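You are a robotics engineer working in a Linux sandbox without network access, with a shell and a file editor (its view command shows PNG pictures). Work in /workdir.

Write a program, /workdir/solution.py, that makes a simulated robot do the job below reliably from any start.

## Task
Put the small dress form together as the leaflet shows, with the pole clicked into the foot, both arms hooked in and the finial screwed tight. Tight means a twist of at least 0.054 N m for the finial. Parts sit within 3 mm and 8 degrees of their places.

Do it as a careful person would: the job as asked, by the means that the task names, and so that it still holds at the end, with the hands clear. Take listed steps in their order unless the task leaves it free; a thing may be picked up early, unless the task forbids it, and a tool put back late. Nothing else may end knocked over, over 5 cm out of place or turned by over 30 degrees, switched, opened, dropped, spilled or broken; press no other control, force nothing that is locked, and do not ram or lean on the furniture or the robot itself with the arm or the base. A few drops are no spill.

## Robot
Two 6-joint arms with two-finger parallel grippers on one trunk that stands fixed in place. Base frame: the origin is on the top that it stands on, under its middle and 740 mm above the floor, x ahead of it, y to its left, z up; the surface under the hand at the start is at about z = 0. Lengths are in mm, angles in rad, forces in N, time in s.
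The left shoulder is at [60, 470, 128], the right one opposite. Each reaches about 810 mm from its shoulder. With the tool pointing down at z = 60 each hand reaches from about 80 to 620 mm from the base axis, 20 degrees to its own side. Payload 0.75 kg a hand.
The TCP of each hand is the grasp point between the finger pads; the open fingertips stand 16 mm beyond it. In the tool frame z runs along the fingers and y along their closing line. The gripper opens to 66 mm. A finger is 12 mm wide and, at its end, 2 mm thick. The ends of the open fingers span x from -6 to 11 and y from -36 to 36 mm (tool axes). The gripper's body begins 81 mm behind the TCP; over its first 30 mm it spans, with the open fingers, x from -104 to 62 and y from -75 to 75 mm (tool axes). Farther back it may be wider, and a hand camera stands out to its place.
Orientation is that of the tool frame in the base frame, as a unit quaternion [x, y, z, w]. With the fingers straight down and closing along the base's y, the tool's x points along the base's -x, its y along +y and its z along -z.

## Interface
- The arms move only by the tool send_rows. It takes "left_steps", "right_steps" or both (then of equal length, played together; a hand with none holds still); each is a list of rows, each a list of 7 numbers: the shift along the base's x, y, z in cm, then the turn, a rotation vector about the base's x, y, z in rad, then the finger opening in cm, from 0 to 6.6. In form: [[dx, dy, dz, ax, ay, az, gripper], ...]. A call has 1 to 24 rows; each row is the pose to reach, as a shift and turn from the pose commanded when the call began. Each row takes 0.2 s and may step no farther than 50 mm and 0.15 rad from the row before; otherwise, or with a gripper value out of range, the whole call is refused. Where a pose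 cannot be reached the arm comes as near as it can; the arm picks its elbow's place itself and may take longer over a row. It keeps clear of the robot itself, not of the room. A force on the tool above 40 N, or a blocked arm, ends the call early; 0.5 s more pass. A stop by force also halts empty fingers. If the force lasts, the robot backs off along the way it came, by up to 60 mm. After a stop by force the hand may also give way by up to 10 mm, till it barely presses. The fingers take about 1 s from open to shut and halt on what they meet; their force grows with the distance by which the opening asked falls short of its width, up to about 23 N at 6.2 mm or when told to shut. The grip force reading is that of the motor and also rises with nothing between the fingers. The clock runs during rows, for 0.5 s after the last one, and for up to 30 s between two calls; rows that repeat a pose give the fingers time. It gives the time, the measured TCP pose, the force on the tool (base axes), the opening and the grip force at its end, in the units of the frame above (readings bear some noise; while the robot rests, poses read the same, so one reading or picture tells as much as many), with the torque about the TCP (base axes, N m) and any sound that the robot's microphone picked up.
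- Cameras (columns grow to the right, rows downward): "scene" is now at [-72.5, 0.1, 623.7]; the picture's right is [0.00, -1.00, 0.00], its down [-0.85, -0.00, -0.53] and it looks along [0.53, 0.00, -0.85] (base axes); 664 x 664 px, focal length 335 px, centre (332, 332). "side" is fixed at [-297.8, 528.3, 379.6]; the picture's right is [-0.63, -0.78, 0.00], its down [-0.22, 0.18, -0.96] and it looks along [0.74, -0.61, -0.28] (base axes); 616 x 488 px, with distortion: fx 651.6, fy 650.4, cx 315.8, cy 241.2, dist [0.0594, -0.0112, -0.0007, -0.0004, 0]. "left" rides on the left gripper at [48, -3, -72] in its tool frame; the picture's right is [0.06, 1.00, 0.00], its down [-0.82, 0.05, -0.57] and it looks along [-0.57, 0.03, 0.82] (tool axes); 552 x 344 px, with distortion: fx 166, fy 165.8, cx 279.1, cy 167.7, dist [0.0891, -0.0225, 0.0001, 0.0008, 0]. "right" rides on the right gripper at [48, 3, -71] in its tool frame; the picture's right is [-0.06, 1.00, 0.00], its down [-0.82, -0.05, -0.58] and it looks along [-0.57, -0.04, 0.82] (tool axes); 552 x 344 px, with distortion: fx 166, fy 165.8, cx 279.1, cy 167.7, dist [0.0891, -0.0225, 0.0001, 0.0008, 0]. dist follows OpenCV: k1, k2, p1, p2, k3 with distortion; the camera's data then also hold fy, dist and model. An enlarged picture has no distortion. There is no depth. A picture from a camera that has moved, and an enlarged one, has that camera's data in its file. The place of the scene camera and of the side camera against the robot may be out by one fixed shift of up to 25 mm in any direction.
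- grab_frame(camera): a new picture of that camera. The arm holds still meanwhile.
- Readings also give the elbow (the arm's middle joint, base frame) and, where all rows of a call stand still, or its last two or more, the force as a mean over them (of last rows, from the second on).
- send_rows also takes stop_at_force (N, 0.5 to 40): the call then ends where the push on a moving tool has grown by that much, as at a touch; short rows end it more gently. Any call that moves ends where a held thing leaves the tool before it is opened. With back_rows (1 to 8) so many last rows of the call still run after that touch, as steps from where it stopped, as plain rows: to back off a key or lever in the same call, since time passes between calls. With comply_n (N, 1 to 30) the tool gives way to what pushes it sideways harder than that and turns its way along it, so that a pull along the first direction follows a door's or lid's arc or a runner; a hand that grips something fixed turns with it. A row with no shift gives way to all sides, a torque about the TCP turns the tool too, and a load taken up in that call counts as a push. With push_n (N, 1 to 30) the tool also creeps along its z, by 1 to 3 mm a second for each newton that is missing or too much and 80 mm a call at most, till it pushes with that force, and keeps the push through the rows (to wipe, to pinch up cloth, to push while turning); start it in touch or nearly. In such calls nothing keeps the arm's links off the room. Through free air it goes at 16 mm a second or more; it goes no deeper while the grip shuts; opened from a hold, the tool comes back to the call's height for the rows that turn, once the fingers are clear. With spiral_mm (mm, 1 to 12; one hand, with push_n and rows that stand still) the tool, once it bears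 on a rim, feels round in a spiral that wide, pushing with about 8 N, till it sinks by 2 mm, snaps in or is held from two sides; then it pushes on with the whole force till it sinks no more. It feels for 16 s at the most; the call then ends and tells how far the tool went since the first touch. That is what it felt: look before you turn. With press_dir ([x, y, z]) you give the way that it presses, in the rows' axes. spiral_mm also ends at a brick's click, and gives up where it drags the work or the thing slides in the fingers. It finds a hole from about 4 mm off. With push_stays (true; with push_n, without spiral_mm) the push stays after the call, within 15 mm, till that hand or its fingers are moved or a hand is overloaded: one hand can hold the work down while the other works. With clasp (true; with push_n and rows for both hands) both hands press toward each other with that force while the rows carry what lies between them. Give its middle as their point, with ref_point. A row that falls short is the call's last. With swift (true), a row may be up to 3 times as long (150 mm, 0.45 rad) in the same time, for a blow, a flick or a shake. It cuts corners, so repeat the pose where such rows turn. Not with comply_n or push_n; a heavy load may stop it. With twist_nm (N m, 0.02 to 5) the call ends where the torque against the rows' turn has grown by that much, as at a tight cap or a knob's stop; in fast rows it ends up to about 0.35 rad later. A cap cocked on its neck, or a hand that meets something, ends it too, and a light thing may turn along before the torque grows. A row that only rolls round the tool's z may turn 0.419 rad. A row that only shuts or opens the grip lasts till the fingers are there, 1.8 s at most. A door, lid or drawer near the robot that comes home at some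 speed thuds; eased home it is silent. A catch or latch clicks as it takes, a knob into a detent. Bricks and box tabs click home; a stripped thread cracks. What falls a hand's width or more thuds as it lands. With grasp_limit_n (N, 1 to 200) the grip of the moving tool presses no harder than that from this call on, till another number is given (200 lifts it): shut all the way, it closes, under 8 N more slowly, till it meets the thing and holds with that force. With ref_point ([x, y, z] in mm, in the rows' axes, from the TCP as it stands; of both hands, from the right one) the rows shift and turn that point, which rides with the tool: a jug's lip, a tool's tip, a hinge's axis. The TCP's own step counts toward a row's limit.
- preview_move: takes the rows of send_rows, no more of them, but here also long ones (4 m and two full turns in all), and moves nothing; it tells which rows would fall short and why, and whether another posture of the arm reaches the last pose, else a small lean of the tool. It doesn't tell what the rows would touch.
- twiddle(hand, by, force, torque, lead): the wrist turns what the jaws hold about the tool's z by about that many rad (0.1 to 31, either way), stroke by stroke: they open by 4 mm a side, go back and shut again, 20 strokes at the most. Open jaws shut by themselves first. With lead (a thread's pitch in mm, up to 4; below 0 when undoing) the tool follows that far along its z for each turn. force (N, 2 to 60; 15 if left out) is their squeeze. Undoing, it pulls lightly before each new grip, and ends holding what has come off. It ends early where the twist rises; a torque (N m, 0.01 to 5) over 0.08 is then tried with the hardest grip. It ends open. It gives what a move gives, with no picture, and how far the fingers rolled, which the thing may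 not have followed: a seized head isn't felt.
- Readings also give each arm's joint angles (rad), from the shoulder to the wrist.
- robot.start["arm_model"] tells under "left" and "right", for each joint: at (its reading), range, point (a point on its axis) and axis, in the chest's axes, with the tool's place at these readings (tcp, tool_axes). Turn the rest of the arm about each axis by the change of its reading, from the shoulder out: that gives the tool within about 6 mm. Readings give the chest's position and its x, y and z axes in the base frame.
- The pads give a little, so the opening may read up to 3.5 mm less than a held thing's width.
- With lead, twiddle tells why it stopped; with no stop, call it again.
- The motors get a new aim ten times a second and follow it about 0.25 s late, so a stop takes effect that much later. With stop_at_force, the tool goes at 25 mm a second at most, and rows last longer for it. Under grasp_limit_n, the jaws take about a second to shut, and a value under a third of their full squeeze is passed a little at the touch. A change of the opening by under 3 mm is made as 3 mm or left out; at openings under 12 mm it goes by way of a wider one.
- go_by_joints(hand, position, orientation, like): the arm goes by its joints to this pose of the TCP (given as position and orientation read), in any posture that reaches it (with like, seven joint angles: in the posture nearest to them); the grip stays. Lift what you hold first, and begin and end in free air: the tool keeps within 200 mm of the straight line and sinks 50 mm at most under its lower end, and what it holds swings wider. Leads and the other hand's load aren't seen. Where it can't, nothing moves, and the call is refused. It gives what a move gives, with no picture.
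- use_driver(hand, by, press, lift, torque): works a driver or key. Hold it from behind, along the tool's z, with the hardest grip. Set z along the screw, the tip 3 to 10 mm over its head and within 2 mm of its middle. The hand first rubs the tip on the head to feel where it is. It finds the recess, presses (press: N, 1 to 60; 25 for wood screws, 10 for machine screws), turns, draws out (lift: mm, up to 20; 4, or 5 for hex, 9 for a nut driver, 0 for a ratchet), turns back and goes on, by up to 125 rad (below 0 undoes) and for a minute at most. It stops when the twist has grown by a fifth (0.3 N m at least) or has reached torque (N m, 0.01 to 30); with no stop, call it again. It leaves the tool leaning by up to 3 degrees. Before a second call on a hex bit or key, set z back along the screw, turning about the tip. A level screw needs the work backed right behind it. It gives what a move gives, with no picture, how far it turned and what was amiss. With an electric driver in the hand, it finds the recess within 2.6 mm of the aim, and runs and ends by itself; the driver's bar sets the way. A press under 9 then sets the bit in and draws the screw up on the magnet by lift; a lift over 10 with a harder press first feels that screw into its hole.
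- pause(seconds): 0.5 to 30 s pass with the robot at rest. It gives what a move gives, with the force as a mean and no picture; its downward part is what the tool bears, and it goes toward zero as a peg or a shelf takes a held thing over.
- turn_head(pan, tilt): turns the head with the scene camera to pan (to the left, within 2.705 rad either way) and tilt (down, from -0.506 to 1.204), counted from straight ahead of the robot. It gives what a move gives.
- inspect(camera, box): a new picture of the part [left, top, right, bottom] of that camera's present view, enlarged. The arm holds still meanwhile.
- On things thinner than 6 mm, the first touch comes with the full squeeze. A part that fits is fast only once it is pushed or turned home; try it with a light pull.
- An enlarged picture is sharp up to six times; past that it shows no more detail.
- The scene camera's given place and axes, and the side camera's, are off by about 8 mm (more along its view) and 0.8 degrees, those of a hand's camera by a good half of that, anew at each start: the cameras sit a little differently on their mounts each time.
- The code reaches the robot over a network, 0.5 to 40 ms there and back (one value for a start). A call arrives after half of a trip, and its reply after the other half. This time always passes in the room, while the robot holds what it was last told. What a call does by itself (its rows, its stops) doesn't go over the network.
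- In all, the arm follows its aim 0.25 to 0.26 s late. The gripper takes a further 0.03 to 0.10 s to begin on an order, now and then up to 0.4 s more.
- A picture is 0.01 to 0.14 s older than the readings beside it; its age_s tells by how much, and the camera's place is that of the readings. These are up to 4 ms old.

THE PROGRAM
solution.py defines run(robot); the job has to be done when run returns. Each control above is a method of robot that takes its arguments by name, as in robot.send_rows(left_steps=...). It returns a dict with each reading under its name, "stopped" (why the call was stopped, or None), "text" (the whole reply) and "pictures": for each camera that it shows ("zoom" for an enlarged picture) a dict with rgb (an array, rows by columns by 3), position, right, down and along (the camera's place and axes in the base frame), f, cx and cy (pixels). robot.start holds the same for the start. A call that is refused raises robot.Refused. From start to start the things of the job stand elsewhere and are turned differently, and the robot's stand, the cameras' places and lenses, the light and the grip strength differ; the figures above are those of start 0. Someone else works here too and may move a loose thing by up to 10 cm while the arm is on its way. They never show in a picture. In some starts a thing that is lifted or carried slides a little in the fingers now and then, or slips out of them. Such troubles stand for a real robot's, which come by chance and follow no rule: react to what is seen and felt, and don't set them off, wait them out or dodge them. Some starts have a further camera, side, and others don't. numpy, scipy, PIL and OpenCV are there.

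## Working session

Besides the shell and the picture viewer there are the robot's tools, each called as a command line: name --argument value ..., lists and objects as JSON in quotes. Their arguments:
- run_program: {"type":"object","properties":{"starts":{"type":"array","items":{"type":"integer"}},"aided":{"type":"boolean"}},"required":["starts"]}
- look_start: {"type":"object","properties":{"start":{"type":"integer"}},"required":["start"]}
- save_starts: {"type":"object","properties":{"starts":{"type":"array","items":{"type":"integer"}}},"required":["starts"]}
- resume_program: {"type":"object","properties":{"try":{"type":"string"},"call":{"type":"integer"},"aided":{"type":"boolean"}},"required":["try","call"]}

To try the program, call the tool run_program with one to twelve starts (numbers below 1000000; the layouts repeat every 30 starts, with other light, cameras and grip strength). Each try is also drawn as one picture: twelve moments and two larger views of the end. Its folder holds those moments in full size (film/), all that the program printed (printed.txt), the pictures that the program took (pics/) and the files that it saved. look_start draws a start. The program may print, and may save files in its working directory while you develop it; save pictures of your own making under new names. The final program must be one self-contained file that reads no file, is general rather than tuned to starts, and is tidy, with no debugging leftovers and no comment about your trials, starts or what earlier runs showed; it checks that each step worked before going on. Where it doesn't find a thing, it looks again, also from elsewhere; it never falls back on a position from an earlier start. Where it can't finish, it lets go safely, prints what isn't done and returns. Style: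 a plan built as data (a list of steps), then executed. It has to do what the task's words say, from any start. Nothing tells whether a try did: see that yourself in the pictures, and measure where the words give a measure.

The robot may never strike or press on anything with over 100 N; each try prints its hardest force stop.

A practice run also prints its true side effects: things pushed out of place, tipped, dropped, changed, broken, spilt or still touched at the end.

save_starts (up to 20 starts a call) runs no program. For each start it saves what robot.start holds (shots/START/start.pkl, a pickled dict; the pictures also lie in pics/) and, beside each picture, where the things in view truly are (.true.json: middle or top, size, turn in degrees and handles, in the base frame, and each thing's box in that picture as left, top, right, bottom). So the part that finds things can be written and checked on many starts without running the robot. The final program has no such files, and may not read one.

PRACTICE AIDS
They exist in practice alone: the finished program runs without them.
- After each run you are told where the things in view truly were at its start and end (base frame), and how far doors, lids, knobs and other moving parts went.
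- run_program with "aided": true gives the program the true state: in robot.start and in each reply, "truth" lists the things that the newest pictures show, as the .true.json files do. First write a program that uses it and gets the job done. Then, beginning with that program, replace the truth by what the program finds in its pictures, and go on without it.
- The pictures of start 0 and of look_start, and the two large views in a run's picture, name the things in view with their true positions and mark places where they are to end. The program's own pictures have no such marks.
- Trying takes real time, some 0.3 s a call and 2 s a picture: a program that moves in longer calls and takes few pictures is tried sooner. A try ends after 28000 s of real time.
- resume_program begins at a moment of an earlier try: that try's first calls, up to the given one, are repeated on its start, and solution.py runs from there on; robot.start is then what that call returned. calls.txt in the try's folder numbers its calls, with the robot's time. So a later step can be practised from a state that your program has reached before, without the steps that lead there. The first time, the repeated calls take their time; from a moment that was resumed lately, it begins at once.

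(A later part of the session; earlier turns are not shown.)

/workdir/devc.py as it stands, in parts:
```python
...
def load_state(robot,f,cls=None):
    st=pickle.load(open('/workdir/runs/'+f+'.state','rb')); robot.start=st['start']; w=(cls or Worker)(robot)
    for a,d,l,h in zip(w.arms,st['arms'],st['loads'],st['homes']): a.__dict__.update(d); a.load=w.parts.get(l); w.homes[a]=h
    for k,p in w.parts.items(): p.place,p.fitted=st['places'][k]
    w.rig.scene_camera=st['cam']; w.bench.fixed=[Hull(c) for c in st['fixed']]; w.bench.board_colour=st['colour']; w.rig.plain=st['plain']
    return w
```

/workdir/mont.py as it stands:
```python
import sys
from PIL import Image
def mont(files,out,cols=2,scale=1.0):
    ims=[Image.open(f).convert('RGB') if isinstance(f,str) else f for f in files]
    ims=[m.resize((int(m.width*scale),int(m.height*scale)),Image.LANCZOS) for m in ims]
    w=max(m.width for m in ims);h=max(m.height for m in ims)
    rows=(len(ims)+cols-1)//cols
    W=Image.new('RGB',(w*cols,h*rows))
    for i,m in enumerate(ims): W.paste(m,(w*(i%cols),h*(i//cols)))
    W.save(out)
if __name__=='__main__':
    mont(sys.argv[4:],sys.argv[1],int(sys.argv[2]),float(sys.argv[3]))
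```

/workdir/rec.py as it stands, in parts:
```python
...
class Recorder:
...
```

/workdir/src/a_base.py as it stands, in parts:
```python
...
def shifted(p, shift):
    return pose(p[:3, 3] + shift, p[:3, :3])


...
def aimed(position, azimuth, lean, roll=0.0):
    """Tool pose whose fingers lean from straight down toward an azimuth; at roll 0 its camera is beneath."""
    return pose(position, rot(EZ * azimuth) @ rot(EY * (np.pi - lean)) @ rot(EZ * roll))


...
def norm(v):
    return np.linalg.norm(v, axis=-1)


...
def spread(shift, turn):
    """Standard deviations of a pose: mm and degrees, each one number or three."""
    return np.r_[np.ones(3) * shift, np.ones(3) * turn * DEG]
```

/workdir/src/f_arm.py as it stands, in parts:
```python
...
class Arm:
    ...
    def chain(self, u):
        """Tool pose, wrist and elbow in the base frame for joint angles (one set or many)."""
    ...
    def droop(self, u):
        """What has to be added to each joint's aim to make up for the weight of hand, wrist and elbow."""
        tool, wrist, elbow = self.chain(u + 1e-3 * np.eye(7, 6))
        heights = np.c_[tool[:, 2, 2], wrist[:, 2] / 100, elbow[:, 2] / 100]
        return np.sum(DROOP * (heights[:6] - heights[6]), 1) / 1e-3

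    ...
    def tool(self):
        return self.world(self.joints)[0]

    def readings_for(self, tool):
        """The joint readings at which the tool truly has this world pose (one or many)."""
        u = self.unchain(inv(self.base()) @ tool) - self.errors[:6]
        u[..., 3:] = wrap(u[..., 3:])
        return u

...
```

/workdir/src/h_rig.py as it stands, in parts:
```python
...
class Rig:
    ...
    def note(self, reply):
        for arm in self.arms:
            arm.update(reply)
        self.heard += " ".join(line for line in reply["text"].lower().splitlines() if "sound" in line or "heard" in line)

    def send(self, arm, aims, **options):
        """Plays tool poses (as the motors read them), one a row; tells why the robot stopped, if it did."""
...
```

```bash
cd /workdir && cat src/k_plan.py src/l_work.py lib.py devc.py exp6.py
```

```text
# ---------------------------------------------------------------- choosing grips

STANDOFF = 50.0


def opening_for(width):
    return min(OPEN, width + 12)


class Stop:
    """A pose of a part that a hand comes to along its fingers, and that the part enters or leaves straight up."""

    def __init__(self, place, rise, kind):
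        self.place, self.rise, self.kind = place, rise, kind

    def empty_way(self, grips, count):
        tools = (self.place @ grips)[..., None, :, :]
        return tools @ np.array([pose(-EZ * back) for back in np.linspace(STANDOFF, 0, count)])

    def loaded_way(self, grips, count):
        tools = (self.place @ grips)[..., None, :, :]
        return np.array([pose(EZ * height) for height in np.linspace(0, self.rise, count)]) @ tools


class Leg:
    """One carry: an arm takes a part with a grip and brings it to a stop."""

    def __init__(self, arm, grip, width, stop):
        self.arm, self.grip, self.width, self.stop = arm, grip, width, stop


def strain(arm, tools):
    """How awkward each run of tool poses is for an arm; infinite where it cannot follow them."""
    joints = arm.readings_for(tools)
    freedom = arm.freedom(joints).min(-1)
    smooth = np.abs(np.diff(joints, axis=-2)).max((-1, -2)) < 0.9
    return np.where(smooth & (freedom > 0.08), 4 * np.maximum(0, 0.55 - freedom), np.inf)


def poor_sight(tools):
    """Hands see a joint best from the side and with their camera beneath."""
    lean = np.arccos(np.clip(-tools[..., 2, 2], -1, 1))
    return 1.5 * (tools[..., 2, 0] > 0) + ((lean - 48 * DEG) / (20 * DEG)) ** 2 + np.abs(tools[..., 0, 2])


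class Planner:
    """Finds how a part gets from where it is to a goal: directly, by way of the board, or from hand to hand."""

    def __init__(self, bench, part, goals, failed=()):
        self.bench, self.part, self.goals, self.arms = bench, part, goals, bench.rig.arms
        self.grips, self.widths, self.costs = part.grips()
        for grip in failed:
            self.costs = self.costs + 2 * (np.abs(self.grips[:, :3, 2] - grip[:3, 2]).max(1) < 0.2)
        self.hulls, self.rooms, self.fits = bench.hulls([part]), {}, {}
        self.start = Stop(part.place, 45.0, "lying")

    def effort(self, arm, stop, index):
        """The cost of each of these grips at a stop, obstacles aside."""
        grips = self.grips[index]
        tools = np.concatenate([stop.empty_way(grips, 2), stop.loaded_way(grips, 3)[:, 1:]], 1)
        cost = strain(arm, tools)
        if stop.kind == "goal":
            return cost + self.costs[index] + stop.cost + poor_sight(tools[:, 1])
        return np.where((tools[:, 1, 2, 2] < -0.45) | (stop.kind == "air"), cost, np.inf)

    def suits(self, k):
        """Whether the hand can come to a grip and close without fouling the part itself."""
        if k not in self.fits:
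            hulls, width = self.part.shape.hulls, self.widths[k]
            way = Stop(np.eye(4), 0, "air").empty_way(self.grips[k], 6)
            self.fits[k] = (Space(None, hulls, width + 4, floor=False).hand_room(way[-1], 2).min() > 0
                            and Space(None, hulls, opening_for(width), floor=False).hand_room(way, 2).min() > 1)
        return self.fits[k]

    def tightness(self, arm, stop, k):
        """The cost of the obstacles near a grip at a stop; infinite where the arm would touch them."""
        if (arm, stop, k) not in self.rooms:
            grip, width, room = self.grips[k], self.widths[k], -1
            ways = ((opening_for(width), stop.empty_way(grip, 1 + 4)[::-1]),
                    (width, stop.loaded_way(grip, 2 + int(stop.rise / 20))))
            if Space(arm, self.hulls, ways[0][0]).hand_room(ways[0][1][0], 1)[0] > 0.5 and self.suits(k):
                room = min(Space(arm, self.hulls, opening).clearance(arm.readings_for(way), 8).min()
                           for opening, way in ways)
            self.rooms[arm, stop, k] = 5 / (room + 0.5) if room > 0.5 else np.inf
        return self.rooms[arm, stop, k]

    def ranked(self, stop_lists, among=None, wanted=8):
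        """The best (cost, arm, grip, stops) that work at all stops of one of the lists."""
        options = []
        for arm, stops in product(self.arms, stop_lists):
            index = np.arange(len(self.grips)) if among is None else np.array([k for _, a, k, _ in among if a is arm], int)
            cost = np.zeros(len(index))
            for stop in stops:
                if len(index):
                    cost = cost + self.effort(arm, stop, index)
                    index, cost = index[np.isfinite(cost)], cost[np.isfinite(cost)]
            options += [(c, arm, k, stops) for c, k in zip(cost, index)]
        best = []
        for cost, arm, k, stops in sorted(options, key=lambda option: option[0])[:2500]:
            if len(best) >= wanted and cost > best[wanted // 8][0] - 0.6 * len(stops):
                break
            for stop in stops:
                cost += self.tightness(arm, stop, k) if np.isfinite(cost) else 0
            if np.isfinite(cost):
                best = sorted(best + [(cost, arm, k, stops)], key=lambda option: option[0])
        return best

    def leg(self, option):
        _, arm, k, stops = option
        return Leg(arm, self.grips[k], self.widths[k], stops[-1])

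    def legs(self):
        direct = self.ranked([(self.start, goal) for goal in self.goals])
        if direct:
            return [self.leg(direct[0])]
        raise Trouble(f"no grip brings the {self.part.name} to its place")
# ---------------------------------------------------------------- basic skills

class Moved(Trouble):
    """A part is not where it was thought to be."""


class Worker:
    """Getting ready, getting about, and taking and letting go of parts."""

    def __init__(self, robot):
        self.rig = Rig(robot)
        self.bench = Bench(self.rig)
        self.parts, self.arms = self.bench.parts, self.rig.arms
        self.homes = {arm: arm.readings_for(aimed((230, arm.sign * 400, 330), 0, 0)) for arm in self.arms}

    def space(self, arm):
        load = apply(arm.held, arm.load.skin) if arm.load else None
        opening = arm.opening if arm.load else max(arm.opening, arm.grip)
        return Space(arm, self.bench.hulls([arm.load], [self.rig.other(arm)]), opening, load)

    def go(self, arm, joints, margin=18):
        self.rig.follow(arm, self.space(arm).route(arm.joints, joints, margin))

    def park(self, *arms):
        for arm in arms:
            if travel(arm.joints, self.homes[arm]) > 0.1:
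                self.go(arm, self.homes[arm])

    def clear_view(self):
        """Takes both hands up and out of the way, and finds the board."""
        for arm in self.arms:
            self.rig.follow(arm, [arm.joints, arm.joints - 0.25 * np.eye(6)[1], self.homes[arm]])
            self.rig.anchor(arm)
        self.rig.note(self.rig.robot.turn_head(pan=0.0, tilt=1.0))
        self.rig.place_scene_camera()
        self.bench.furnish()

    def survey(self):
        self.bench.find_pole_in_holder()
        self.bench.search()

    def calibrate(self, arm):
        """Shows the hand camera the grid from postures that differ as much as they can."""
        spots = [(x, arm.sign * y, BOARD_TOP) for x in (-90, -20, 50) for y in (60, 150, 240)]
        stances = [(way, lean, roll) for way in range(0, 360, 45) for lean in (0, 35) for roll in (0, 60, -60)]
        tools = np.array([backed(aimed(spot, *np.multiply(stance, DEG)), 175) for spot in spots for stance in stances])
        joints = arm.readings_for(tools)
        joints = joints[(arm.freedom(joints) > 0.3) & (np.abs(joints[:, [3, 5]]).max(1) < 2)]
        joints = joints[self.space(arm).clearance(joints, 45) >= 45]
        landmarks = [part for part in self.parts.values() if part.place is not None]
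        tried = []
        while len(arm.sightings) < 7 and len(tried) < 12:
            if arm.sightings:
                score = np.min([norm((joints - done) * (2, 2, 2, 1, 1.5, 0.6)) for done in tried], 0)
            else:
                tool = arm.world(joints)[0]
                score = -100 * tool[:, 2, 2] - norm(tool[:, :2, 3] - (-40, arm.sign * 150))
                score -= sum((200 * (travel(joints, done) < 0.3) for done in tried), 0)
            tried.append(joints[np.argmax(score)])
            self.go(arm, tried[-1], 40 if len(arm.sightings) < 3 else 25)
            ok = self.rig.sight_grid(arm, landmarks)
            log("sight", arm.side, ok, arm.doubt(self.homes[arm], "tool")[:3])  # DEV
        if len(arm.sightings) < 4:
            raise Trouble(f"the {arm.side} hand camera does not find the grid")
        self.park(arm)

    def views(self, arm, points, scene=True):
        """Enlarged pictures of some points from a hand and from the head, and how far each camera may be off."""
        views = [self.rig.hand_view(arm, points)] + [self.rig.scene_view(points) for _ in range(scene)]
        return views, np.array([1.2, 0.2])[:len(views)]

    def spot(self, arm, part, scene):
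        """Fits a part that the hand is about to take; gives its pose as that hand sees it."""
        points = apply(part.place, part.skin)
        views, slack = self.views(arm, np.vstack([points - 8, points + 8]), scene)
        sigma = spread([2, 2, 1], [2, 2, 4]) if scene else spread([1, 1, 0.3], 1)
        fit = fit_shapes([(part.shape, part.place, sigma)], views, self.bench.blockers(part), slack=slack)[0]
        log("spot", part.name, round(fit.share, 2), gap(fit.place, part.place) / spread(1, 1), fit.shifts[0])  # DEV
        show(views, [(part, fit)], self.bench.blockers(part))  # DEV
        if fit.share < 0.45:
            raise Moved(f"the {part.name} is not where it was")
        part.place = fit.place
        return shifted(fit.place, fit.shifts[0])

    def take(self, part, leg):
        arm, rig = leg.arm, self.rig
        arm.grip = opening_for(leg.width)
        self.go(arm, arm.readings_for(backed(part.place @ leg.grip, STANDOFF)))
        tool = self.spot(arm, part, True) @ leg.grip
        rig.settle(arm, backed(tool, STANDOFF), 2.0, 2)
        rig.glide(arm, backed(tool, 22))
        rig.settle(arm, backed(tool, 22), 1.5, 2)
        rig.glide(arm, tool, 4)
        seen = self.spot(arm, part, False)
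        left = rig.settle(arm, seen @ leg.grip, 1.2, 3)
        held = inv(arm.tool()) @ seen
        opening = rig.jaws(arm, 0)
        log("take", part.name, "left", round(left, 1), "opening", opening, leg.width)  # DEV
        if not leg.width - 6 < opening < leg.width + 4:
            raise Moved(f"the fingers did not get the {part.name}")
        off_centre = apply(held, apply(leg.grip, np.zeros(3)))[1]
        arm.load, arm.held = part, shifted(held, -EY * off_centre)
        rig.glide(arm, shifted(arm.tool(), 45 * EZ), 5)
        self.regard(arm)

    def regard(self, arm, base=None, near=None):
        """Measures how the hand holds its load and, near some points, where the base for it stands."""
        part = arm.load
        points = apply(part.place, part.skin)
        views, slack = self.views(arm, points if near is None else near)
        things = [(part, spread(2.5, 3))] + [(base, spread([2, 2, 0.5], [0.5, 0.5, 1.5]))] * bool(base)
        blockers = self.bench.blockers(part, base)
        fits = fit_shapes([(thing.shape, thing.place, sigma) for thing, sigma in things], views, blockers, slack=slack)
        for (thing, _), fit in zip(things, fits):  # DEV
            log("regard", thing.name, round(fit.share, 2), gap(fit.place, thing.place) / spread(1, 1), fit.sigma / spread(1, 1), fit.shifts[0])  # DEV
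        show(views, [(t, f) for (t, _), f in zip(things, fits)], blockers)  # DEV
        if fits[0].share < 0.35:
            raise Moved(f"the {part.name} is not in the hand as it was")
        part.place, arm.held = fits[0].place, inv(arm.tool()) @ fits[0].place
        if base:
            base.place = fits[1].place

    def let_go(self, arm, width):
        arm.load = None
        self.rig.jaws(arm, opening_for(width))
        self.rig.glide(arm, backed(arm.tool(), STANDOFF), 5)
import glob,pickle,sys,time; sys.path.insert(0,"/workdir")
for _f in sorted(glob.glob('/workdir/src/*.py')): exec(compile(open(_f).read(),_f,'exec'))
from PIL import Image
from mont import mont
np.set_printoptions(precision=2,suppress=True,linewidth=200)
def campose(p):
    R=np.array([p['right'],p['down'],p['along']]).T; u,_,vt=np.linalg.svd(R); return pose(p['position'],u@vt)
def pinhole(p): return p
def dots(view,pts,col=(0,255,0),im=None,S=2):
    if im is None: im=cv2.resize(view.rgb.astype(np.uint8),None,fx=S,fy=S,interpolation=cv2.INTER_CUBIC)
    pts=np.asarray(pts)
    if len(pts)==0: return im
    uv=view.project(pts)[view.depth(pts)>5] if pts.shape[1]==3 else pts
    for u in uv[view.inside(uv)]: cv2.circle(im,tuple(np.round(((u+.5)*S-.5)*16).astype(int).tolist()),16,col,-1,cv2.LINE_AA,4)
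    return im
def overlay(view,shape,place,blockers=(),im=None,S=2,col=(0,255,0)):
    return dots(view,seen_pieces(shape,place,view,blockers)[1],col,im,S)
def crop(view,im,pts,S=2,pad=25,size=400):
    uv=(view.project(pts)+.5)*S; lo=uv.min(0)-pad;hi=uv.max(0)+pad;c=(lo+hi)/2;h=(hi-lo).max()/2
    return Image.fromarray(im).crop(tuple(int(x) for x in(*(c-h),*(c+h)))).resize((size,size),Image.LANCZOS)
DEV=[]
T0=time.process_time()
def log(*a): print('%4.0f'%(time.process_time()-T0),*[np.round(x,1).tolist() if isinstance(x,np.ndarray) else round(float(x),2) if isinstance(x,float) else x for x in a],flush=True)
NSHOW=[0]
def show(views,fits,blockers):
    ims=[]
    for k,v in enumerate(views):
        im=None
        for (p,f),col in zip(fits,((0,255,0),(255,0,255),(0,255,255))): im=overlay(v,p.shape,shifted(f.place,f.shifts[k]),blockers,im,1,col)
        ims.append(Image.fromarray(im))
    NSHOW[0]+=1; mont(ims,'fit%03d.jpg'%NSHOW[0],len(ims),1)
    print('     [fit%03d]'%NSHOW[0])
# dev helpers on top of lib (exec after lib)
from rec import *
def truth_place(t,foot):
    return np.array(t['centre'])-foot
def foot_of(robot): return np.array([t for t in robot.start['truth'] if 'foot' in t['name']][0]['centre'])*(1,1,0)
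def park(rig):
    for arm in rig.arms:
        u=arm.joints.copy(); u[1]-=.25
        rig.follow(arm,[arm.joints,u,arm.readings_for(aimed((230,arm.sign*400,330),0,0))]); rig.anchor(arm); arm.park=arm.joints
    rig.note(rig.robot.turn_head(pan=0.0,tilt=1.0)); rig.place_scene_camera()
def check(bench,truth,foot):
    out=[]
    for k,p in bench.parts.items():
        T=[t for t in truth if p.name in t['name']]
        if p.place is None: out.append(k+' MISSING'); continue
        if not T: out.append(k+' ?'); continue
        t=min(T,key=lambda t:norm(t['centre']-foot-p.centre())); e=p.centre()-(t['centre']-foot)
        dy=wrap(yaw_of(p.place)-t['yaw']*DEG,2*np.pi/p.fold)/DEG if k!='finial' and 'arm' not in k else 0
        dt=lean_of(p.place)/DEG-t['tilt']
        if norm(e)>1.6 or abs(dy)>2 or abs(dt)>3: out.append('%s %s yaw %.0f tilt %.0f/%d'%(k,e.round(1),dy,lean_of(p.place)/DEG,t['tilt']))
    return out
def pack(v): return dict(rgb=v.rgb.astype(np.uint8),f=v.f,cx=v.centre[0]+.5,cy=v.centre[1]+.5),v.camera
def save_state(w,name):
    """everything the worker knows, to go on from with resume_program"""
    r=w.rig.robot; w.rig.robot=None
    st=dict(arms=[{k:v for k,v in a.__dict__.items() if k!='load'} for a in w.arms],loads=[next((k for k,p in w.parts.items() if p is a.load),None) for a in w.arms],
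      places={k:(p.place,p.fitted) for k,p in w.parts.items()},cam=w.rig.scene_camera,fixed=[h.corners for h in w.bench.fixed],colour=w.bench.board_colour,plain=w.rig.plain,
      homes=[w.homes[a] for a in w.arms],start={k:v for k,v in r.start.items()})
    w.rig.robot=r; pickle.dump(st,open(name+'.state','wb')); log('STATE',name,'call',r.n)
def load_state(robot,f,cls=None):
    st=pickle.load(open('/workdir/runs/'+f+'.state','rb')); robot.start=st['start']; w=(cls or Worker)(robot)
    for a,d,l,h in zip(w.arms,st['arms'],st['loads'],st['homes']): a.__dict__.update(d); a.load=w.parts.get(l); w.homes[a]=h
    for k,p in w.parts.items(): p.place,p.fitted=st['places'][k]
    w.rig.scene_camera=st['cam']; w.bench.fixed=[Hull(c) for c in st['fixed']]; w.bench.board_colour=st['colour']; w.rig.plain=st['plain']
    return w
exec(open('/workdir/lib.py').read()); exec(open('/workdir/devc.py').read())
def run(robot):
    if not isinstance(robot,Replay): robot=Recorder(robot)
    w=Worker(robot); w.clear_view(); w.survey(); foot=foot_of(robot)
    log(check(w.bench,robot.start['truth'],foot))
    for a in w.arms: w.calibrate(a)
    save_state(w,'ready')
    P=w.parts; pole=P['pole']; ft=P['foot']
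    goals=[Stop(ft.place@pose(17*EZ)@u,36,'goal') for u in pole.turns()]
    for g in goals: g.cost=0
    leg=Planner(w.bench,pole,goals).legs()[0]; arm=leg.arm
    w.take(pole,leg)
    seat=inv(ft.place)@leg.stop.place
    tgt=lambda h: shifted(ft.place@seat,h*EZ)@inv(arm.held)
    w.go(arm,arm.readings_for(tgt(45)))
    near=apply(ft.place,box((-25,25),(-25,25),(20,110)).corners)
    for h in (36,32,31):
        w.regard(arm,ft,near); log('settle',w.rig.settle(arm,tgt(h),.4,5),gap(tgt(h),arm.tool())/spread(1,1))
    w.regard(arm,ft,near); log(gap(tgt(31),arm.tool())/spread(1,1))
    save_state(w,'hover')
    for h in list(range(29,19,-2))+list(range(16,-25,-4)):
        w.rig.drive(arm,[arm.readings_for(tgt(h))],learn=False)
        log(h,gap(arm.tool(),tgt(h))/spread(1,1),arm.force,[ (np.array(t['centre'])-foot).tolist()+[t['tilt']] for t in robot.last.get('truth',[]) if t['name'] in('square pole','dress form foot')])
    print(robot.last['text'])
    w.regard(arm,ft,near)
```

```bash
cd /workdir && cat src/i_find.py src/j_bench.py rec.py t_plan.py exp7.py
```

```text
# ---------------------------------------------------------------- finding the parts

MAP_X, MAP_Y, MAP_STEP = (-440, 200), (-470, 470), 2.0
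BINS = 8


def floor_under(points):
    return BOARD_TOP * over_board(points)


def rested(part, place, way=EZ):
    """The pose moved along a way till the part just lies on the board or the table."""
    for _ in range(2):
        points = apply(place, part.skin)
        place = shifted(place, way / way[2] * (floor_under(points) - points[:, 2]).max())
    return place


def tint_of(colours, board):
    red, green, blue = np.moveaxis(colours - board, -1, 0)
    return np.stack([(red + green + blue) / 3, red - green, green - blue], -1)


def map_points(z):
    x, y = np.meshgrid(np.arange(*MAP_X, MAP_STEP), np.arange(*MAP_Y, MAP_STEP), indexing="ij")
    return np.stack([x, y, np.full_like(x, z)], -1)


def odd_spots(views, hulls):
    """Middles and half widths of patches that differ from the board and the table and that no hull hides."""
    points = map_points(BOARD_TOP)
    top, seen = np.zeros(points.shape, np.float32), np.zeros(points.shape[:2], bool)
    for view in views:
        here = view.sees(points)
        top[here], seen = sample(view.log, view.project(points))[here], seen | here
    hidden, eye = np.zeros(seen.shape, np.uint8), views[0].camera[:3, 3]
    for hull in hulls:
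        shade = eye + (hull.corners - eye) * (eye[2] - BOARD_TOP) / np.maximum(eye[2] - hull.corners[:, 2:], 100)
        outline = cv2.convexHull(((shade[:, 1::-1] - points[0, 0, 1::-1]) / MAP_STEP).astype(np.int32))
        cv2.fillConvexPoly(hidden, outline, 1)
    seen &= cv2.dilate(hidden, np.ones((5, 5), np.uint8)) == 0
    coarse, odd = np.clip((top - 2.5) * 80, 0, 255), seen.copy()
    for ground, near in ((over_board(points), over_board(points, 10)), (~over_board(points), ~over_board(points, -10))):
        filled = np.where((ground & seen)[..., None], coarse, np.median(coarse[ground & seen], 0))
        odd &= ~near | (norm((coarse - cv2.medianBlur(filled.astype(np.uint8), 111)) / 80) > 0.27)
    solid = cv2.morphologyEx(odd.astype(np.uint8), cv2.MORPH_OPEN, np.ones((3, 3), np.uint8))
    solid = cv2.morphologyEx(solid, cv2.MORPH_CLOSE, np.ones((5, 5), np.uint8))
    depth = cv2.distanceTransform(np.pad(solid, 1), cv2.DIST_L2, 5)[1:-1, 1:-1] * MAP_STEP
    sharp = norm(cv2.morphologyEx(top, cv2.MORPH_GRADIENT, np.ones((3, 3), np.uint8))) > 0.35
    sharp &= seen & (over_board(points, -6) | ~over_board(points, 10))
    spots = []
    while depth.max() > 4.5:
        at = np.unravel_index(np.argmax(depth), depth.shape)
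        away = norm(points - points[at])
        if np.sum(sharp[away < depth[at] + 12]) > 12:
            spots.append((points[at], float(depth[at])))
        depth[away < max(25, 1.5 * depth[at])] = 0
    return spots


def edge_maps(view):
    """For each of a few directions, how clear an edge of that direction lies at or beside each pixel."""
    down, right = np.gradient(view.log, axis=(0, 1))
    maps = []
    for angle in np.arange(BINS) * np.pi / BINS:
        across = norm(np.cos(angle) * right + np.sin(angle) * down)
        along = norm(np.cos(angle) * down - np.sin(angle) * right)
        clear = np.clip((across - 1.5 * along) / 0.08, 0, 1).astype(np.float32)
        maps.append(cv2.GaussianBlur(cv2.dilate(clear, np.ones((3, 3), np.uint8)), (0, 0), 1.0))
    return np.array(maps)


def slide_over(view, maps, shape, place, blockers, reach):
    """Slides a shape's edges over the picture; gives the best match and the pose, on the same level, that has it."""
    index, points, tangents, _ = seen_pieces(shape, place, view, blockers)
    if len(index) < 12:
        return 0.0, place
    some = slice(None, None, 1 + len(index) // 120)
    pixels, _, normals = view.frame(points[some], tangents[some])
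    bins = np.round(np.arctan2(normals[:, 1], normals[:, 0]) / np.pi * BINS).astype(int) % BINS
    wide = int(reach * view.f / view.depth(points).mean() / 2)
    ticks = 2 * np.arange(-wide, wide + 1)
    columns, rows = (np.clip(np.round(pixels[:, k, None]).astype(int) + ticks, 0, view.size[k] - 1) for k in (0, 1))
    weights = shape.pieces[index[some], 16]
    scores = np.tensordot(weights, maps[bins[:, None, None], rows[:, :, None], columns[:, None, :]], 1) / weights.sum()
    row, column = np.unravel_index(np.argmax(scores), scores.shape)
    middle = points.mean(0)
    moved = view.on_level(view.project(middle) + (ticks[column], ticks[row]), middle[2])
    return scores.max(), shifted(place, moved - middle)


def tips_at(spot, reach):
    """The turns by which a thing near a spot may lie tipped over the rim of the board."""
    ways = [way for way in (EX, -EX, EY, -EY) if over_board(spot - reach * way) and not over_board(spot + reach * way)]
    return [np.zeros(3)] + [np.cross(EZ, way) * angle * DEG for way in ways for angle in (11, 22, 33)]


def hunch(view, maps, part, spot, rest, tip, blockers):
    """The best match of a part that lies in a given way somewhere near a spot."""
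    period = 2 * np.pi / (part.fold if abs(rest[2, 2]) > 0.5 else min(part.fold, 1))
    size = norm(np.ptp(part.skin, axis=0)[:2] if abs(rest[2, 2]) > 0.5 else np.ptp(part.skin, axis=0))
    guesses = []
    for yaw in np.arange(0, period - 1e-6, np.clip(7 / size, 2 * DEG, 15 * DEG)):
        place = pose(spot, rot(tip) @ rot(EZ * yaw)) @ rest @ pose(-part.middle)
        place = rested(part, place, unit(view.camera[:3, 3] - spot))
        guesses.append(slide_over(view, maps, part.shape, place, blockers, 18 + size / 5))
    return max(guesses, key=lambda guess: guess[0])


def fit_lying(part, guess, views, blockers, tilt, reaches=(4, 2.5, 1.5, 0.8, 0.5)):
    """Fits a part that lies on the floor, leaning from the guess by about tilt degrees."""
    way = unit(views[0].camera[:3, 3] - guess[:3, 3])
    for some in (reaches[:-2], reaches[-3:]):
        guess = rested(part, guess, way)
        fit = fit_shapes([(part.shape, guess, spread([4, 4, 0.3 + tilt / 4], [tilt, tilt, 8]))], views, blockers, some)[0]
        guess = fit.place
    return fit


def shows_tint(part, place, view, board, blockers):
    points = seen_pieces(part.shape, place, view, blockers)[1]
    if part.tint is None or len(points) < 5:
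        return True
    inner = np.array([(hull.low + hull.high) / 2 for hull in part.hulls(place)])
    inner = inner[np.argmin(norm(points[:, None] - inner), 1)]
    tint = tint_of(np.median(sample(view.log, view.project(0.7 * points + 0.3 * inner)), 0), board)
    return min(TINTS, key=lambda name: norm((tint - TINTS[name]) * (0.4, 1, 1))) == part.tint
# ---------------------------------------------------------------- what is where

class Bench:
    """The parts and the other things on the table, as last seen."""

    def __init__(self, rig):
        self.rig, self.parts = rig, kit()
        self.board_colour = None
        self.fixed = []

    def furnish(self):
        """Notes what stands about: holder, leaflet, the robot's own mast and feet, and the cloth."""
        base = self.rig.arms[0].first_base
        leaflet = Hull([(x, y, z) for x, z in ((153, 0), (355, 0), (355, 277), (240, 277)) for y in (-214, 214)])
        mast = Hull(np.vstack([ring(0, 56, 56, 8), ring(80, 56, 56, 8), ring(714, 45, 45, 8) - 162 * EX]))
        feet = [cylinder(arm.shoulder, radius, 0, top) for arm in self.rig.arms for radius, top in ((108, 22), (72, 75))]
        self.fixed = [box((-14, 14), (-14, 14), (0, 28)).at(HOLDER), leaflet] + [h.at(base) for h in [mast] + feet]
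        view = self.rig.scene_view()
        board = np.array([(x, y, BOARD_TOP) for x in range(-150, 100, 10) for y in range(-330, 330, 10)])
        self.board_colour = np.median(sample(view.log, view.project(board)), 0)
        table = np.array([(x, y, 30.0) for x in range(-300, 400, 8) for y in range(-700, 700, 8) if abs(y) > 330])
        tint = tint_of(sample(view.log, view.project(table)), self.board_colour)
        red = view.sees(table) & (tint[:, 1] > 0.3) & (tint[:, 2] < 0.05)
        for side in (1, -1):
            cloth = table[red & (side * table[:, 1] > 0)]
            if len(cloth) > 40:
                self.fixed.append(Hull(np.vstack([cloth + corner for corner in box((-20, 20), (-12, 12), (-30, 45)).corners])))

    def hulls(self, without=(), arms=()):
        parts = [part for part in self.parts.values() if part.place is not None and part not in without]
        return (self.fixed + [hull for part in parts for hull in part.hulls()]
                + [hull for arm in arms for hull in arm_hulls(arm, arm.joints, arm.opening)])

    def blockers(self, *parts):
        return self.hulls(parts, self.rig.arms)

    def find_pole_in_holder(self):
        part = self.parts["pole"]
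        view = self.rig.scene_view(apply(HOLDER, part.skin))
        maps, blockers = edge_maps(view), self.blockers(part)
        leans = np.arange(-4, 4.1, 0.5) * DEG
        guesses = [slide_over(view, maps, part.shape, nudge(HOLDER, np.r_[0, 0, 0, a, b, 0]), blockers, 2)
                   for a in leans for b in leans[::2]]
        guess = max(guesses, key=lambda g: g[0])[1]
        fit = fit_shapes([(part.shape, guess, spread([0.7, 0.7, 0.3], 2))], [view], blockers, (2, 1.5, 0.8, 0.5))[0]
        if fit.share > 0.4:
            part.place = fit.place
        return fit

    def search(self):
        """Looks over the whole table for the parts that have no place."""
        corners = [[(x, y, 0) for x in xs for y in ys] for xs in ((MAP_X[0], -110), (-130, MAP_X[1]))
                   for ys in ((MAP_Y[0], 10), (-10, MAP_Y[1]))]
        views = [self.rig.scene_view(np.array(some)) for some in corners]
        maps, closer = [edge_maps(view) for view in views], []
        for round_ in range(4):
            missing = [part for part in self.parts.values() if part.place is None and (round_ or part.name == "foot")]
            unusual = round_ == 3
            blockers, found = self.blockers(), []
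            for spot, size in odd_spots(views, blockers) if missing else ():
                k = np.argmin([np.abs(view.project(spot) - view.size / 2).max() for view in views])
                guesses = []
                for part in {part.name: part for part in missing}.values():
                    if size < 0.2 * np.ptp(part.skin, axis=0)[:2].min() and not unusual:
                        continue
                    tips = tips_at(spot, 45 * (round_ > 1))
                    for rest, tip in product(part.rests if unusual else part.rests[:part.usual], tips):
                        score, place = hunch(views[k], maps[k], part, spot, rest, tip, blockers)
                        if score > 0.3 and shows_tint(part, place, views[k], self.board_colour, blockers):
                            guesses.append((score, part, place))
                for score, part, place in guesses:
                    if score > (0.75 if round_ < 2 else 0.6) * max(guess[0] for guess in guesses):
                        found.append((self.verify(part, place, closer, blockers, round_ > 1), part.name))
            if DEV: DEV.append(found)  # DEV
            for fit, name in sorted(found, key=lambda f: -f[0].share * f[0].count ** 0.1):
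                part = next((p for p in missing if p.name == name and p.place is None), None)
                if part and fit.share > (0.55 if unusual else 0.7) and fit.count > 18 and not self.taken(apply(fit.place, part.skin)):
                    part.place = fit.place

    def taken(self, points):
        return any(np.mean(hull.distance(points) < 2) > 0.15 for hull in self.hulls())

    def verify(self, part, guess, closer, blockers, leaning):
        """Fits a guess in an enlarged picture."""
        points = apply(guess, part.skin)
        view = next((view for view in closer if view.sees(points, 25).all()), None)
        if view is None:
            view = self.rig.scene_view(np.vstack([points - 12, points + 12]))
            closer.append(view)
        tilt = 6 if leaning else 3 if part.name == "padded arm" else 0.3
        turns = (0, 1) if part.name == "neck block" else (0,)
        return max((fit_lying(part, guess @ upright((0, 0, 0), k * np.pi / 2), [view], blockers, tilt) for k in turns),
                   key=lambda fit: fit.share)
import pickle,glob,numpy as np,copy,os
from PIL import Image
def strip(r):
    r=dict(r); r['pictures']={k:{a:b for a,b in p.items() if a!='rgb'} for k,p in r.get('pictures',{}).items()}; return r
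class Recorder:
    def __init__(s,robot):
        s._r=robot; s.start=robot.start; s.Refused=robot.Refused; s.n=0; s.f=open('rec.pkl','wb'); s.last=robot.start
        pickle.dump(('start',{},strip(robot.start)),s.f)
    def __getattr__(s,name):
        def call(**k):
            s.n+=1
            try: r=getattr(s._r,name)(**k)
            except s.Refused as e: pickle.dump((name,k,{'refused':str(e)}),s.f); s.f.flush(); raise
            pickle.dump((name,k,strip(r)),s.f); s.f.flush(); s.last=r; return r
        return call
def load(d):
    f=open(d+'/rec.pkl','rb'); L=[]
    while True:
        try: L.append(pickle.load(f))
        except Exception: return L
class End(BaseException): pass
class Replay:
    class Refused(Exception): pass
    def __init__(s,d,stop=10**9):
        s.d=d; s.L=load(d); s.n=0; s.stop=stop; s.files={}
        for f in sorted(glob.glob(d+'/pics/*.png'),key=lambda f:int(os.path.basename(f).split('_')[0])): s.files.setdefault(os.path.basename(f).split('_')[1][:-4],[]).append(f)
        s.start=s.fill(s.L[0][2]); s.last=s.start
    def fill(s,r):
        r=copy.deepcopy(r)
        for k,p in r['pictures'].items(): s.file=s.files[k].pop(0); p['rgb']=np.array(Image.open(s.file).convert('RGB'))
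        return r
    def __getattr__(s,name):
        def call(**k):
            s.n+=1
            if s.n>=min(len(s.L),s.stop): raise End()
            n,kk,r=s.L[s.n]
            if n!=name: print('replay diverged at',s.n,n,name); raise End()
            if 'refused' in r: raise s.Refused(r['refused'])
            s.last=s.fill(r); return s.last
        return call
src=open('t_find.py').read(); exec(src[:src.index('ims=[]')])
from truth import truth
def world_of(st):
    """bench from truth"""
    T=truth(st); foot=np.array([t for t in T if 'foot' in t['name']][0]['centre'])*(1,1,0)
    rig=FakeRig('runs/015_start7')
    for a in rig.arms: a.first_base=pose(-foot); a.joints=a.readings_for(aimed(np.array((230,a.sign*400,330))-foot,0,0))
    b=Bench(rig); b.furnish(); b.fixed=b.fixed[:7]
    for k,p in b.parts.items():
        if 'arm' in k:
            p.place=upright((0,0,0),0)@pose((-112,-50,18.7),np.c_[-EX,-EZ,-EY]) if k=='first arm' else pose((98,50,18.7),np.c_[EX,-EZ,EY]); continue
        t=[t for t in T if p.name in t['name']]
        if not t: p.place=None; continue
        t=t[0]; p.place=upright(np.array(t['centre'])-foot,t['yaw']*DEG)@pose(-p.middle)
    return b
def desc(l,part):
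    out=''
    for T in (part.place@l.grip,l.stop.place@l.grip):
        d=T[:3,2]; out+=' az%4.0f ln%3.0f %s'%(np.arctan2(d[1],d[0])/DEG,np.arccos(-d[2])/DEG,'^' if T[2,0]>0 else '_')
    return l.arm.side[0]+out+' '+l.stop.kind+' at %s'%l.grip[:3,3].round().astype(int)
if __name__=='__main__':
  for st in map(int,sys.argv[1:]):
    b=world_of(st); P=b.parts; print('start',st,-b.rig.arms[0].first_base[:2,3]); z=54
    for k in ('pole','stem','hip','waist','chest','shoulder','first arm','second arm','neck','plate'):
        p=P[k]; t=time.time()
        if p.place is None: z+=p.height; continue
        if k=='pole': goals=[Stop(upright((0,0,26),np.pi/2)@u,45,'goal') for u in p.turns()]
        elif 'arm' in k: goals=[Stop(upright((0,s*31,z),-s*np.pi/2),25,'goal') for s in (1,-1) if not(k=='second arm' and P['first arm'].place[1,3]*s>0)]
        else: goals=[Stop(upright((0,0,z),np.pi/2)@u,262-z,'goal') for u in p.turns()]; z+=p.height
        for g in goals: g.cost=0
        pl=Planner(b,p,goals)
        try: L=pl.legs(); print('  %-10s %.1fs'%(k,time.time()-t),' | '.join(desc(l,p) for l in L)); p.place=L[-1].stop.place
        except Trouble as e: print('  %-10s %.1fs'%(k,time.time()-t),'NONE'); p.place=goals[0].place
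exec(open('/workdir/lib.py').read()); exec(open('/workdir/devc.py').read())
import re
def extra(r): return [l for l in r['text'].splitlines() if not re.match(r'(clock|left[_ ]|right[_ ]|chest|head)',l)]
def tr(r,names): return [(np.array(t['centre'])-(380,-40,0)).tolist()+[t['tilt'],t['yaw']] for t in r.get('truth',[]) if t['name'] in names]
def run(robot):
    now=robot.start; robot=Recorder(robot); w=load_state(robot,'016_start0/hover'); rig=w.rig; arm=w.arms[0]; rig.note(now)
    for n,c in ((6,None),(12,2),(20,2),(30,2)):
        T=arm.read; t=robot.last['clock']
        r=robot.send_rows(left_steps=[[0]*7]*12,push_n=n,press_dir=[0,0,-1],**({'comply_n':c} if c else {})); rig.note(r)
        print(n,round(r['clock']-t,1),r['stopped'],extra(r),gap(arm.read,T)/spread(1,1),arm.force,tr(r,('square pole','dress form foot')),[k for k in r if k not in now])
    T=arm.read; r=robot.send_rows(left_steps=[[0]*7]*3); rig.note(r); print(gap(arm.read,T)/spread(1,1),arm.force,extra(r))
    T=arm.read; r=robot.send_rows(left_steps=[[0]*6+[2]]*3); rig.note(r); print(gap(arm.read,T)/spread(1,1),arm.force,extra(r),tr(r,('square pole','dress form foot')))
    r=robot.inspect(camera='scene',box=[250,150,450,350]); print(r.keys(),r['text'][:300])
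```

View /workdir/start0/pics/000_scene.png

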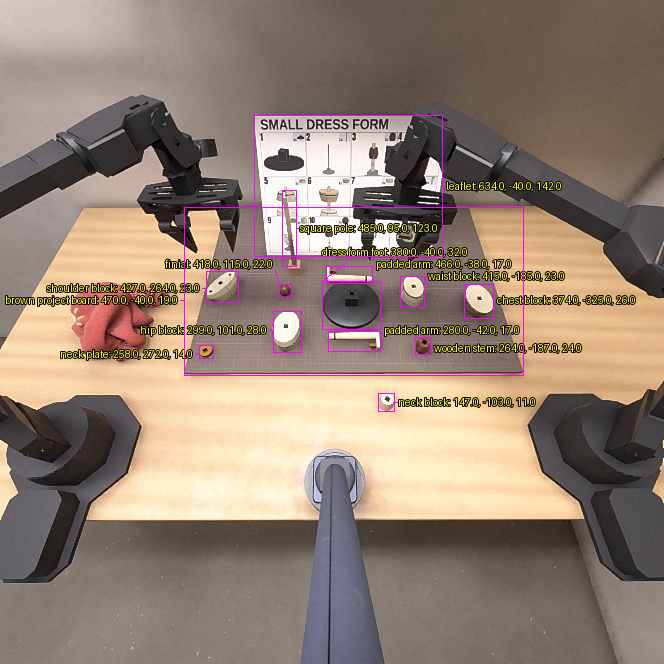

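View /workdir/start0/pics/000_side.png

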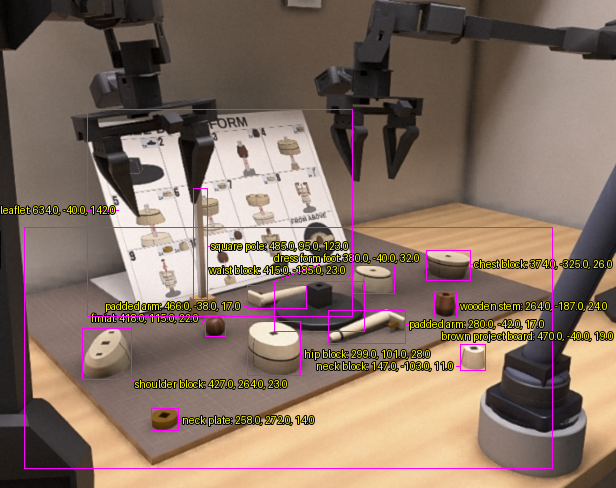

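```bash
cd /workdir && cat > exp8.py <<'EOF'
exec(open('/workdir/lib.py').read()); exec(open('/workdir/devc.py').read())
BAND=0.002
def drive2(rig,arm,path,gain,mode):
    aims=[];reached=arm.joints
    for j in path:
        reached=np.clip(reached,j-BAND,j+BAND); way=(j-reached)/BAND
        lead=way*np.where(way>0,arm.drag[0],arm.drag[1])
        aims.append(arm.chain(j+arm.droop(j)+lead+arm.sag)[0])
    rig.send(arm,aims)
    e=path[-1]-arm.joints
    if mode=='drag':
        arm.drag[0]+=gain*e*(way>0.7); arm.drag[1]-=gain*e*(way<-0.7); arm.drag=np.clip(arm.drag,0*PLAY,PLAY*1.1)
    elif mode=='sag': arm.sag=arm.sag+gain*e*(np.abs(way)>.7)
def run(robot):
    now=robot.start; robot=Recorder(robot); w=load_state(robot,'016_start0/ready'); rig=w.rig; rig.note(now)
    arm=w.arms[0]
    for P in (aimed((0,0,280),-110*DEG,50*DEG),aimed((-80,140,60),-90*DEG,45*DEG)):
      arm.drag=np.array([PLAY/2,PLAY/2]); w.go(arm,arm.readings_for(P)); arm.sag*=0
      for mode,gain,k in (('none',0,1),('none',0,.8),('drag',.5,1),('drag',.3,.85),('sag',.4,.9)):
        arm.drag=k*np.array([PLAY/2,PLAY/2]); arm.sag=np.zeros(6); rnd=np.random.default_rng(0); E=[];J=[]
        for i in range(8):
            T=shifted(P,rnd.normal(0,3,3)); e=[]
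            for n in range(4):
                drive2(rig,arm,[arm.readings_for(T)],gain,mode); e.append(gap(T,arm.tool())/spread(1,1)); J.append(arm.readings_for(T)-arm.joints)
            E.append(e)
        E=np.array(E); print(mode,gain,k,'xy',norm(E[...,:2]).mean(0),'z',np.abs(E[...,2]).mean(0),'rot',norm(E[...,3:]).mean(0),'best xy',norm(E[...,:2]).min(1).round(1))
        print('    joint mean',np.mean(J,0)*1e3,'sd',np.std(J,0)*1e3,'drag',(arm.drag*1e3).round().tolist(),(arm.sag*1e3).round())
EOF
cp exp8.py solution.py
```

```text
(no output)
```

resume_program --try "016_start0" --call 72

```text
start 0: the program ran to its end; ended at 400 s after 324 calls; force stops 0; side effects: none; picture: runs/021_start0/film.png
truly, at the start (base frame, mm): wooden stem middle [264.0, -187.0, 24.0], turned -42.0 degrees; hip block middle [299.0, 101.0, 28.0], turned -6.0 degrees; waist block middle [415.0, -185.0, 23.0], turned -173.0 degrees; chest block middle [374.0, -325.0, 26.0], turned -173.0 degrees; shoulder block middle [427.0, 264.0, 23.0], turned -36.0 degrees; neck block middle [147.0, -103.0, 11.0], turned -35.0 degrees; neck plate middle [258.0, 272.0, 14.0], turned -148.0 degrees; padded arm middle [280.0, -42.0, 17.0], turned 0.0 degrees; padded arm middle [466.0, -38.0, 17.0], turned -180.0 degrees; square pole middle [485.0, 95.0, 123.0], turned -90.0 degrees; finial middle [418.0, 115.0, 22.0], turned -101.0 degrees; dress form foot middle [380.0, -40.0, 32.0], turned -90.0 degrees; brown project board middle [470.0, -40.0, 19.0], turned -90.0 degrees; leaflet middle [634.0, -40.0, 142.0], turned -90.0 degrees
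truly, at the end (base frame, mm): wooden stem middle [264.0, -187.0, 24.0], turned -42.0 degrees; hip block middle [298.0, 119.0, 28.0], turned -8.0 degrees; waist block middle [415.0, -185.0, 23.0], turned -173.0 degrees; chest block middle [374.0, -325.0, 26.0], turned -173.0 degrees; shoulder block middle [427.0, 264.0, 23.0], turned -36.0 degrees; neck block middle [147.0, -103.0, 11.0], turned -35.0 degrees; neck plate middle [258.0, 272.0, 14.0], turned -148.0 degrees; padded arm middle [280.0, -42.0, 17.0], turned 0.0 degrees; padded arm middle [466.0, -38.0, 17.0], turned -180.0 degrees; square pole middle [485.0, 95.0, 123.0], turned -90.0 degrees; finial middle [418.0, 115.0, 22.0], turned -101.0 degrees; dress form foot middle [380.0, -40.0, 32.0], turned -90.0 degrees; brown project board middle [470.0, -40.0, 19.0], turned -90.0 degrees; leaflet middle [634.0, -40.0, 142.0], turned -90.0 degrees
rag 0.5 1 xy [0.93 0.6  0.75 0.61] z [2.95 1.6  2.41 2.01] rot [0.46 0.25 0.24 0.25] best xy [0.5 0.1 0.6 0.2 0.5 0.4 0.5 0.2]
    joint mean [-0.02 -1.24  3.02  0.02 -1.17  1.09] sd [ 0.85  4.74 12.    1.96  6.17  3.86] drag [[2.0, 8.0, 10.0, 3.0, 2.0, 3.0], [4.0, 23.0, 5.0, 1.0, 7.0, 1.0]] [0. 0. 0. 0. 0. 0.]
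drag 0.3 0.85 xy [1.2  0.98 0.65 0.85] z [2.58 1.08 0.94 2.78] rot [0.34 0.21 0.23 0.39] best xy [0.6 0.4 0.9 0.5 0.5 0.3 0.6 0.2]
    joint mean [-0.26  0.38 -1.69  0.27  0.61 -0.38] sd [ 1.34  5.67 13.6   2.1   5.15  4.94] drag [[4.0, 22.0, 0.0, 5.0, 8.0, 2.0], [5.0, 21.0, 14.0, 5.0, 5.0, 6.0]] [0. 0. 0. 0. 0. 0.]
sag 0.4 0.9 xy [1.43 0.81 0.78 0.66] z [4.61 2.67 3.31 3.35] rot [0.55 0.43 0.37 0.38] best xy [0.5 0.2 0.4 0.5 0.2 0.6 0.  0.3]
    joint mean [-0.29  0.47 -0.49  0.03 -0.33 -0.29] sd [ 1.06  5.9  13.67  1.82  6.3   5.17] drag [[3.0, 14.0, 8.0, 4.0, 4.0, 3.0], [3.0, 14.0, 8.0, 4.0, 4.0, 3.0]] [-2.  6. -6.  0.  2. -2.]
none 0 1 xy [2.82 2.74 2.5  2.45] z [4.88 4.94 4.89 4.85] rot [0.99 0.97 0.93 0.93] best xy [1.8 0.9 2.  1.2 3.3 2.8 5.3 1.7]
    joint mean [ 1.35  8.05  2.89  5.08 -2.81 -0.71] sd [4.21 2.58 2.55 5.21 2.74 7.36] drag [[3.0, 15.0, 8.0, 5.0, 5.0, 4.0], [3.0, 15.0, 8.0, 5.0, 5.0, 4.0]] [0. 0. 0. 0. 0. 0.]
none 0 0.8 xy [3.2  3.01 2.9  2.88] z [4.72 4.59 4.58 4.61] rot [0.72 0.84 0.84 0.86] best xy [1.3 1.2 4.  4.2 4.7 1.7 2.8 1.7]
    joint mean [ 0.37  6.18  5.03  4.3  -0.7  -4.29] sd [4.07 3.25 3.27 7.09 2.42 8.15] drag [[2.0, 12.0, 7.0, 4.0, 4.0, 3.0], [2.0, 12.0, 7.0, 4.0, 4.0, 3.0]] [0. 0. 0. 0. 0. 0.]
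drag 0.5 1 xy [2.83 2.03 1.58 1.58] z [2.21 1.72 1.84 1.79] rot [0.61 0.6  0.48 0.49] best xy [1.  0.9 4.7 0.2 2.6 0.7 0.3 0.7]
    joint mean [ 0.21  1.44  0.58  3.71 -1.29 -0.95] sd [3.93 3.49 3.3  7.66 4.64 7.07] drag [[5.0, 30.0, 9.0, 6.0, 1.0, 3.0], [4.0, 13.0, 7.0, 0.0, 9.0, 0.0]] [0. 0. 0. 0. 0. 0.]
drag 0.3 0.85 xy [1.27 0.9  0.83 0.66] z [1.49 1.07 0.96 0.72] rot [0.33 0.37 0.27 0.28] best xy [0.1 0.2 0.6 0.6 1.6 0.5 0.2 0.1]
    joint mean [-0.47  0.24  0.09  0.24 -0.82 -0.72] sd [1.92 2.9  2.57 5.8  2.63 6.09] drag [[4.0, 21.0, 8.0, 5.0, 4.0, 0.0], [6.0, 18.0, 8.0, 1.0, 9.0, 6.0]] [0. 0. 0. 0. 0. 0.]
sag 0.4 0.9 xy [1.93 1.12 0.99 0.81] z [1.44 1.24 0.97 0.75] rot [0.43 0.45 0.43 0.38] best xy [0.2 0.4 1.  0.6 1.2 1.  1.  0.4]
    joint mean [-0.06  0.5  -0.16  0.16 -0.03  0.13] sd [2.31 2.13 2.44 6.16 2.74 8.6 ] drag [[3.0, 14.0, 8.0, 4.0, 4.0, 3.0], [3.0, 14.0, 8.0, 4.0, 4.0, 3.0]] [-1.  5. -1.  6. -3.  0.]
```

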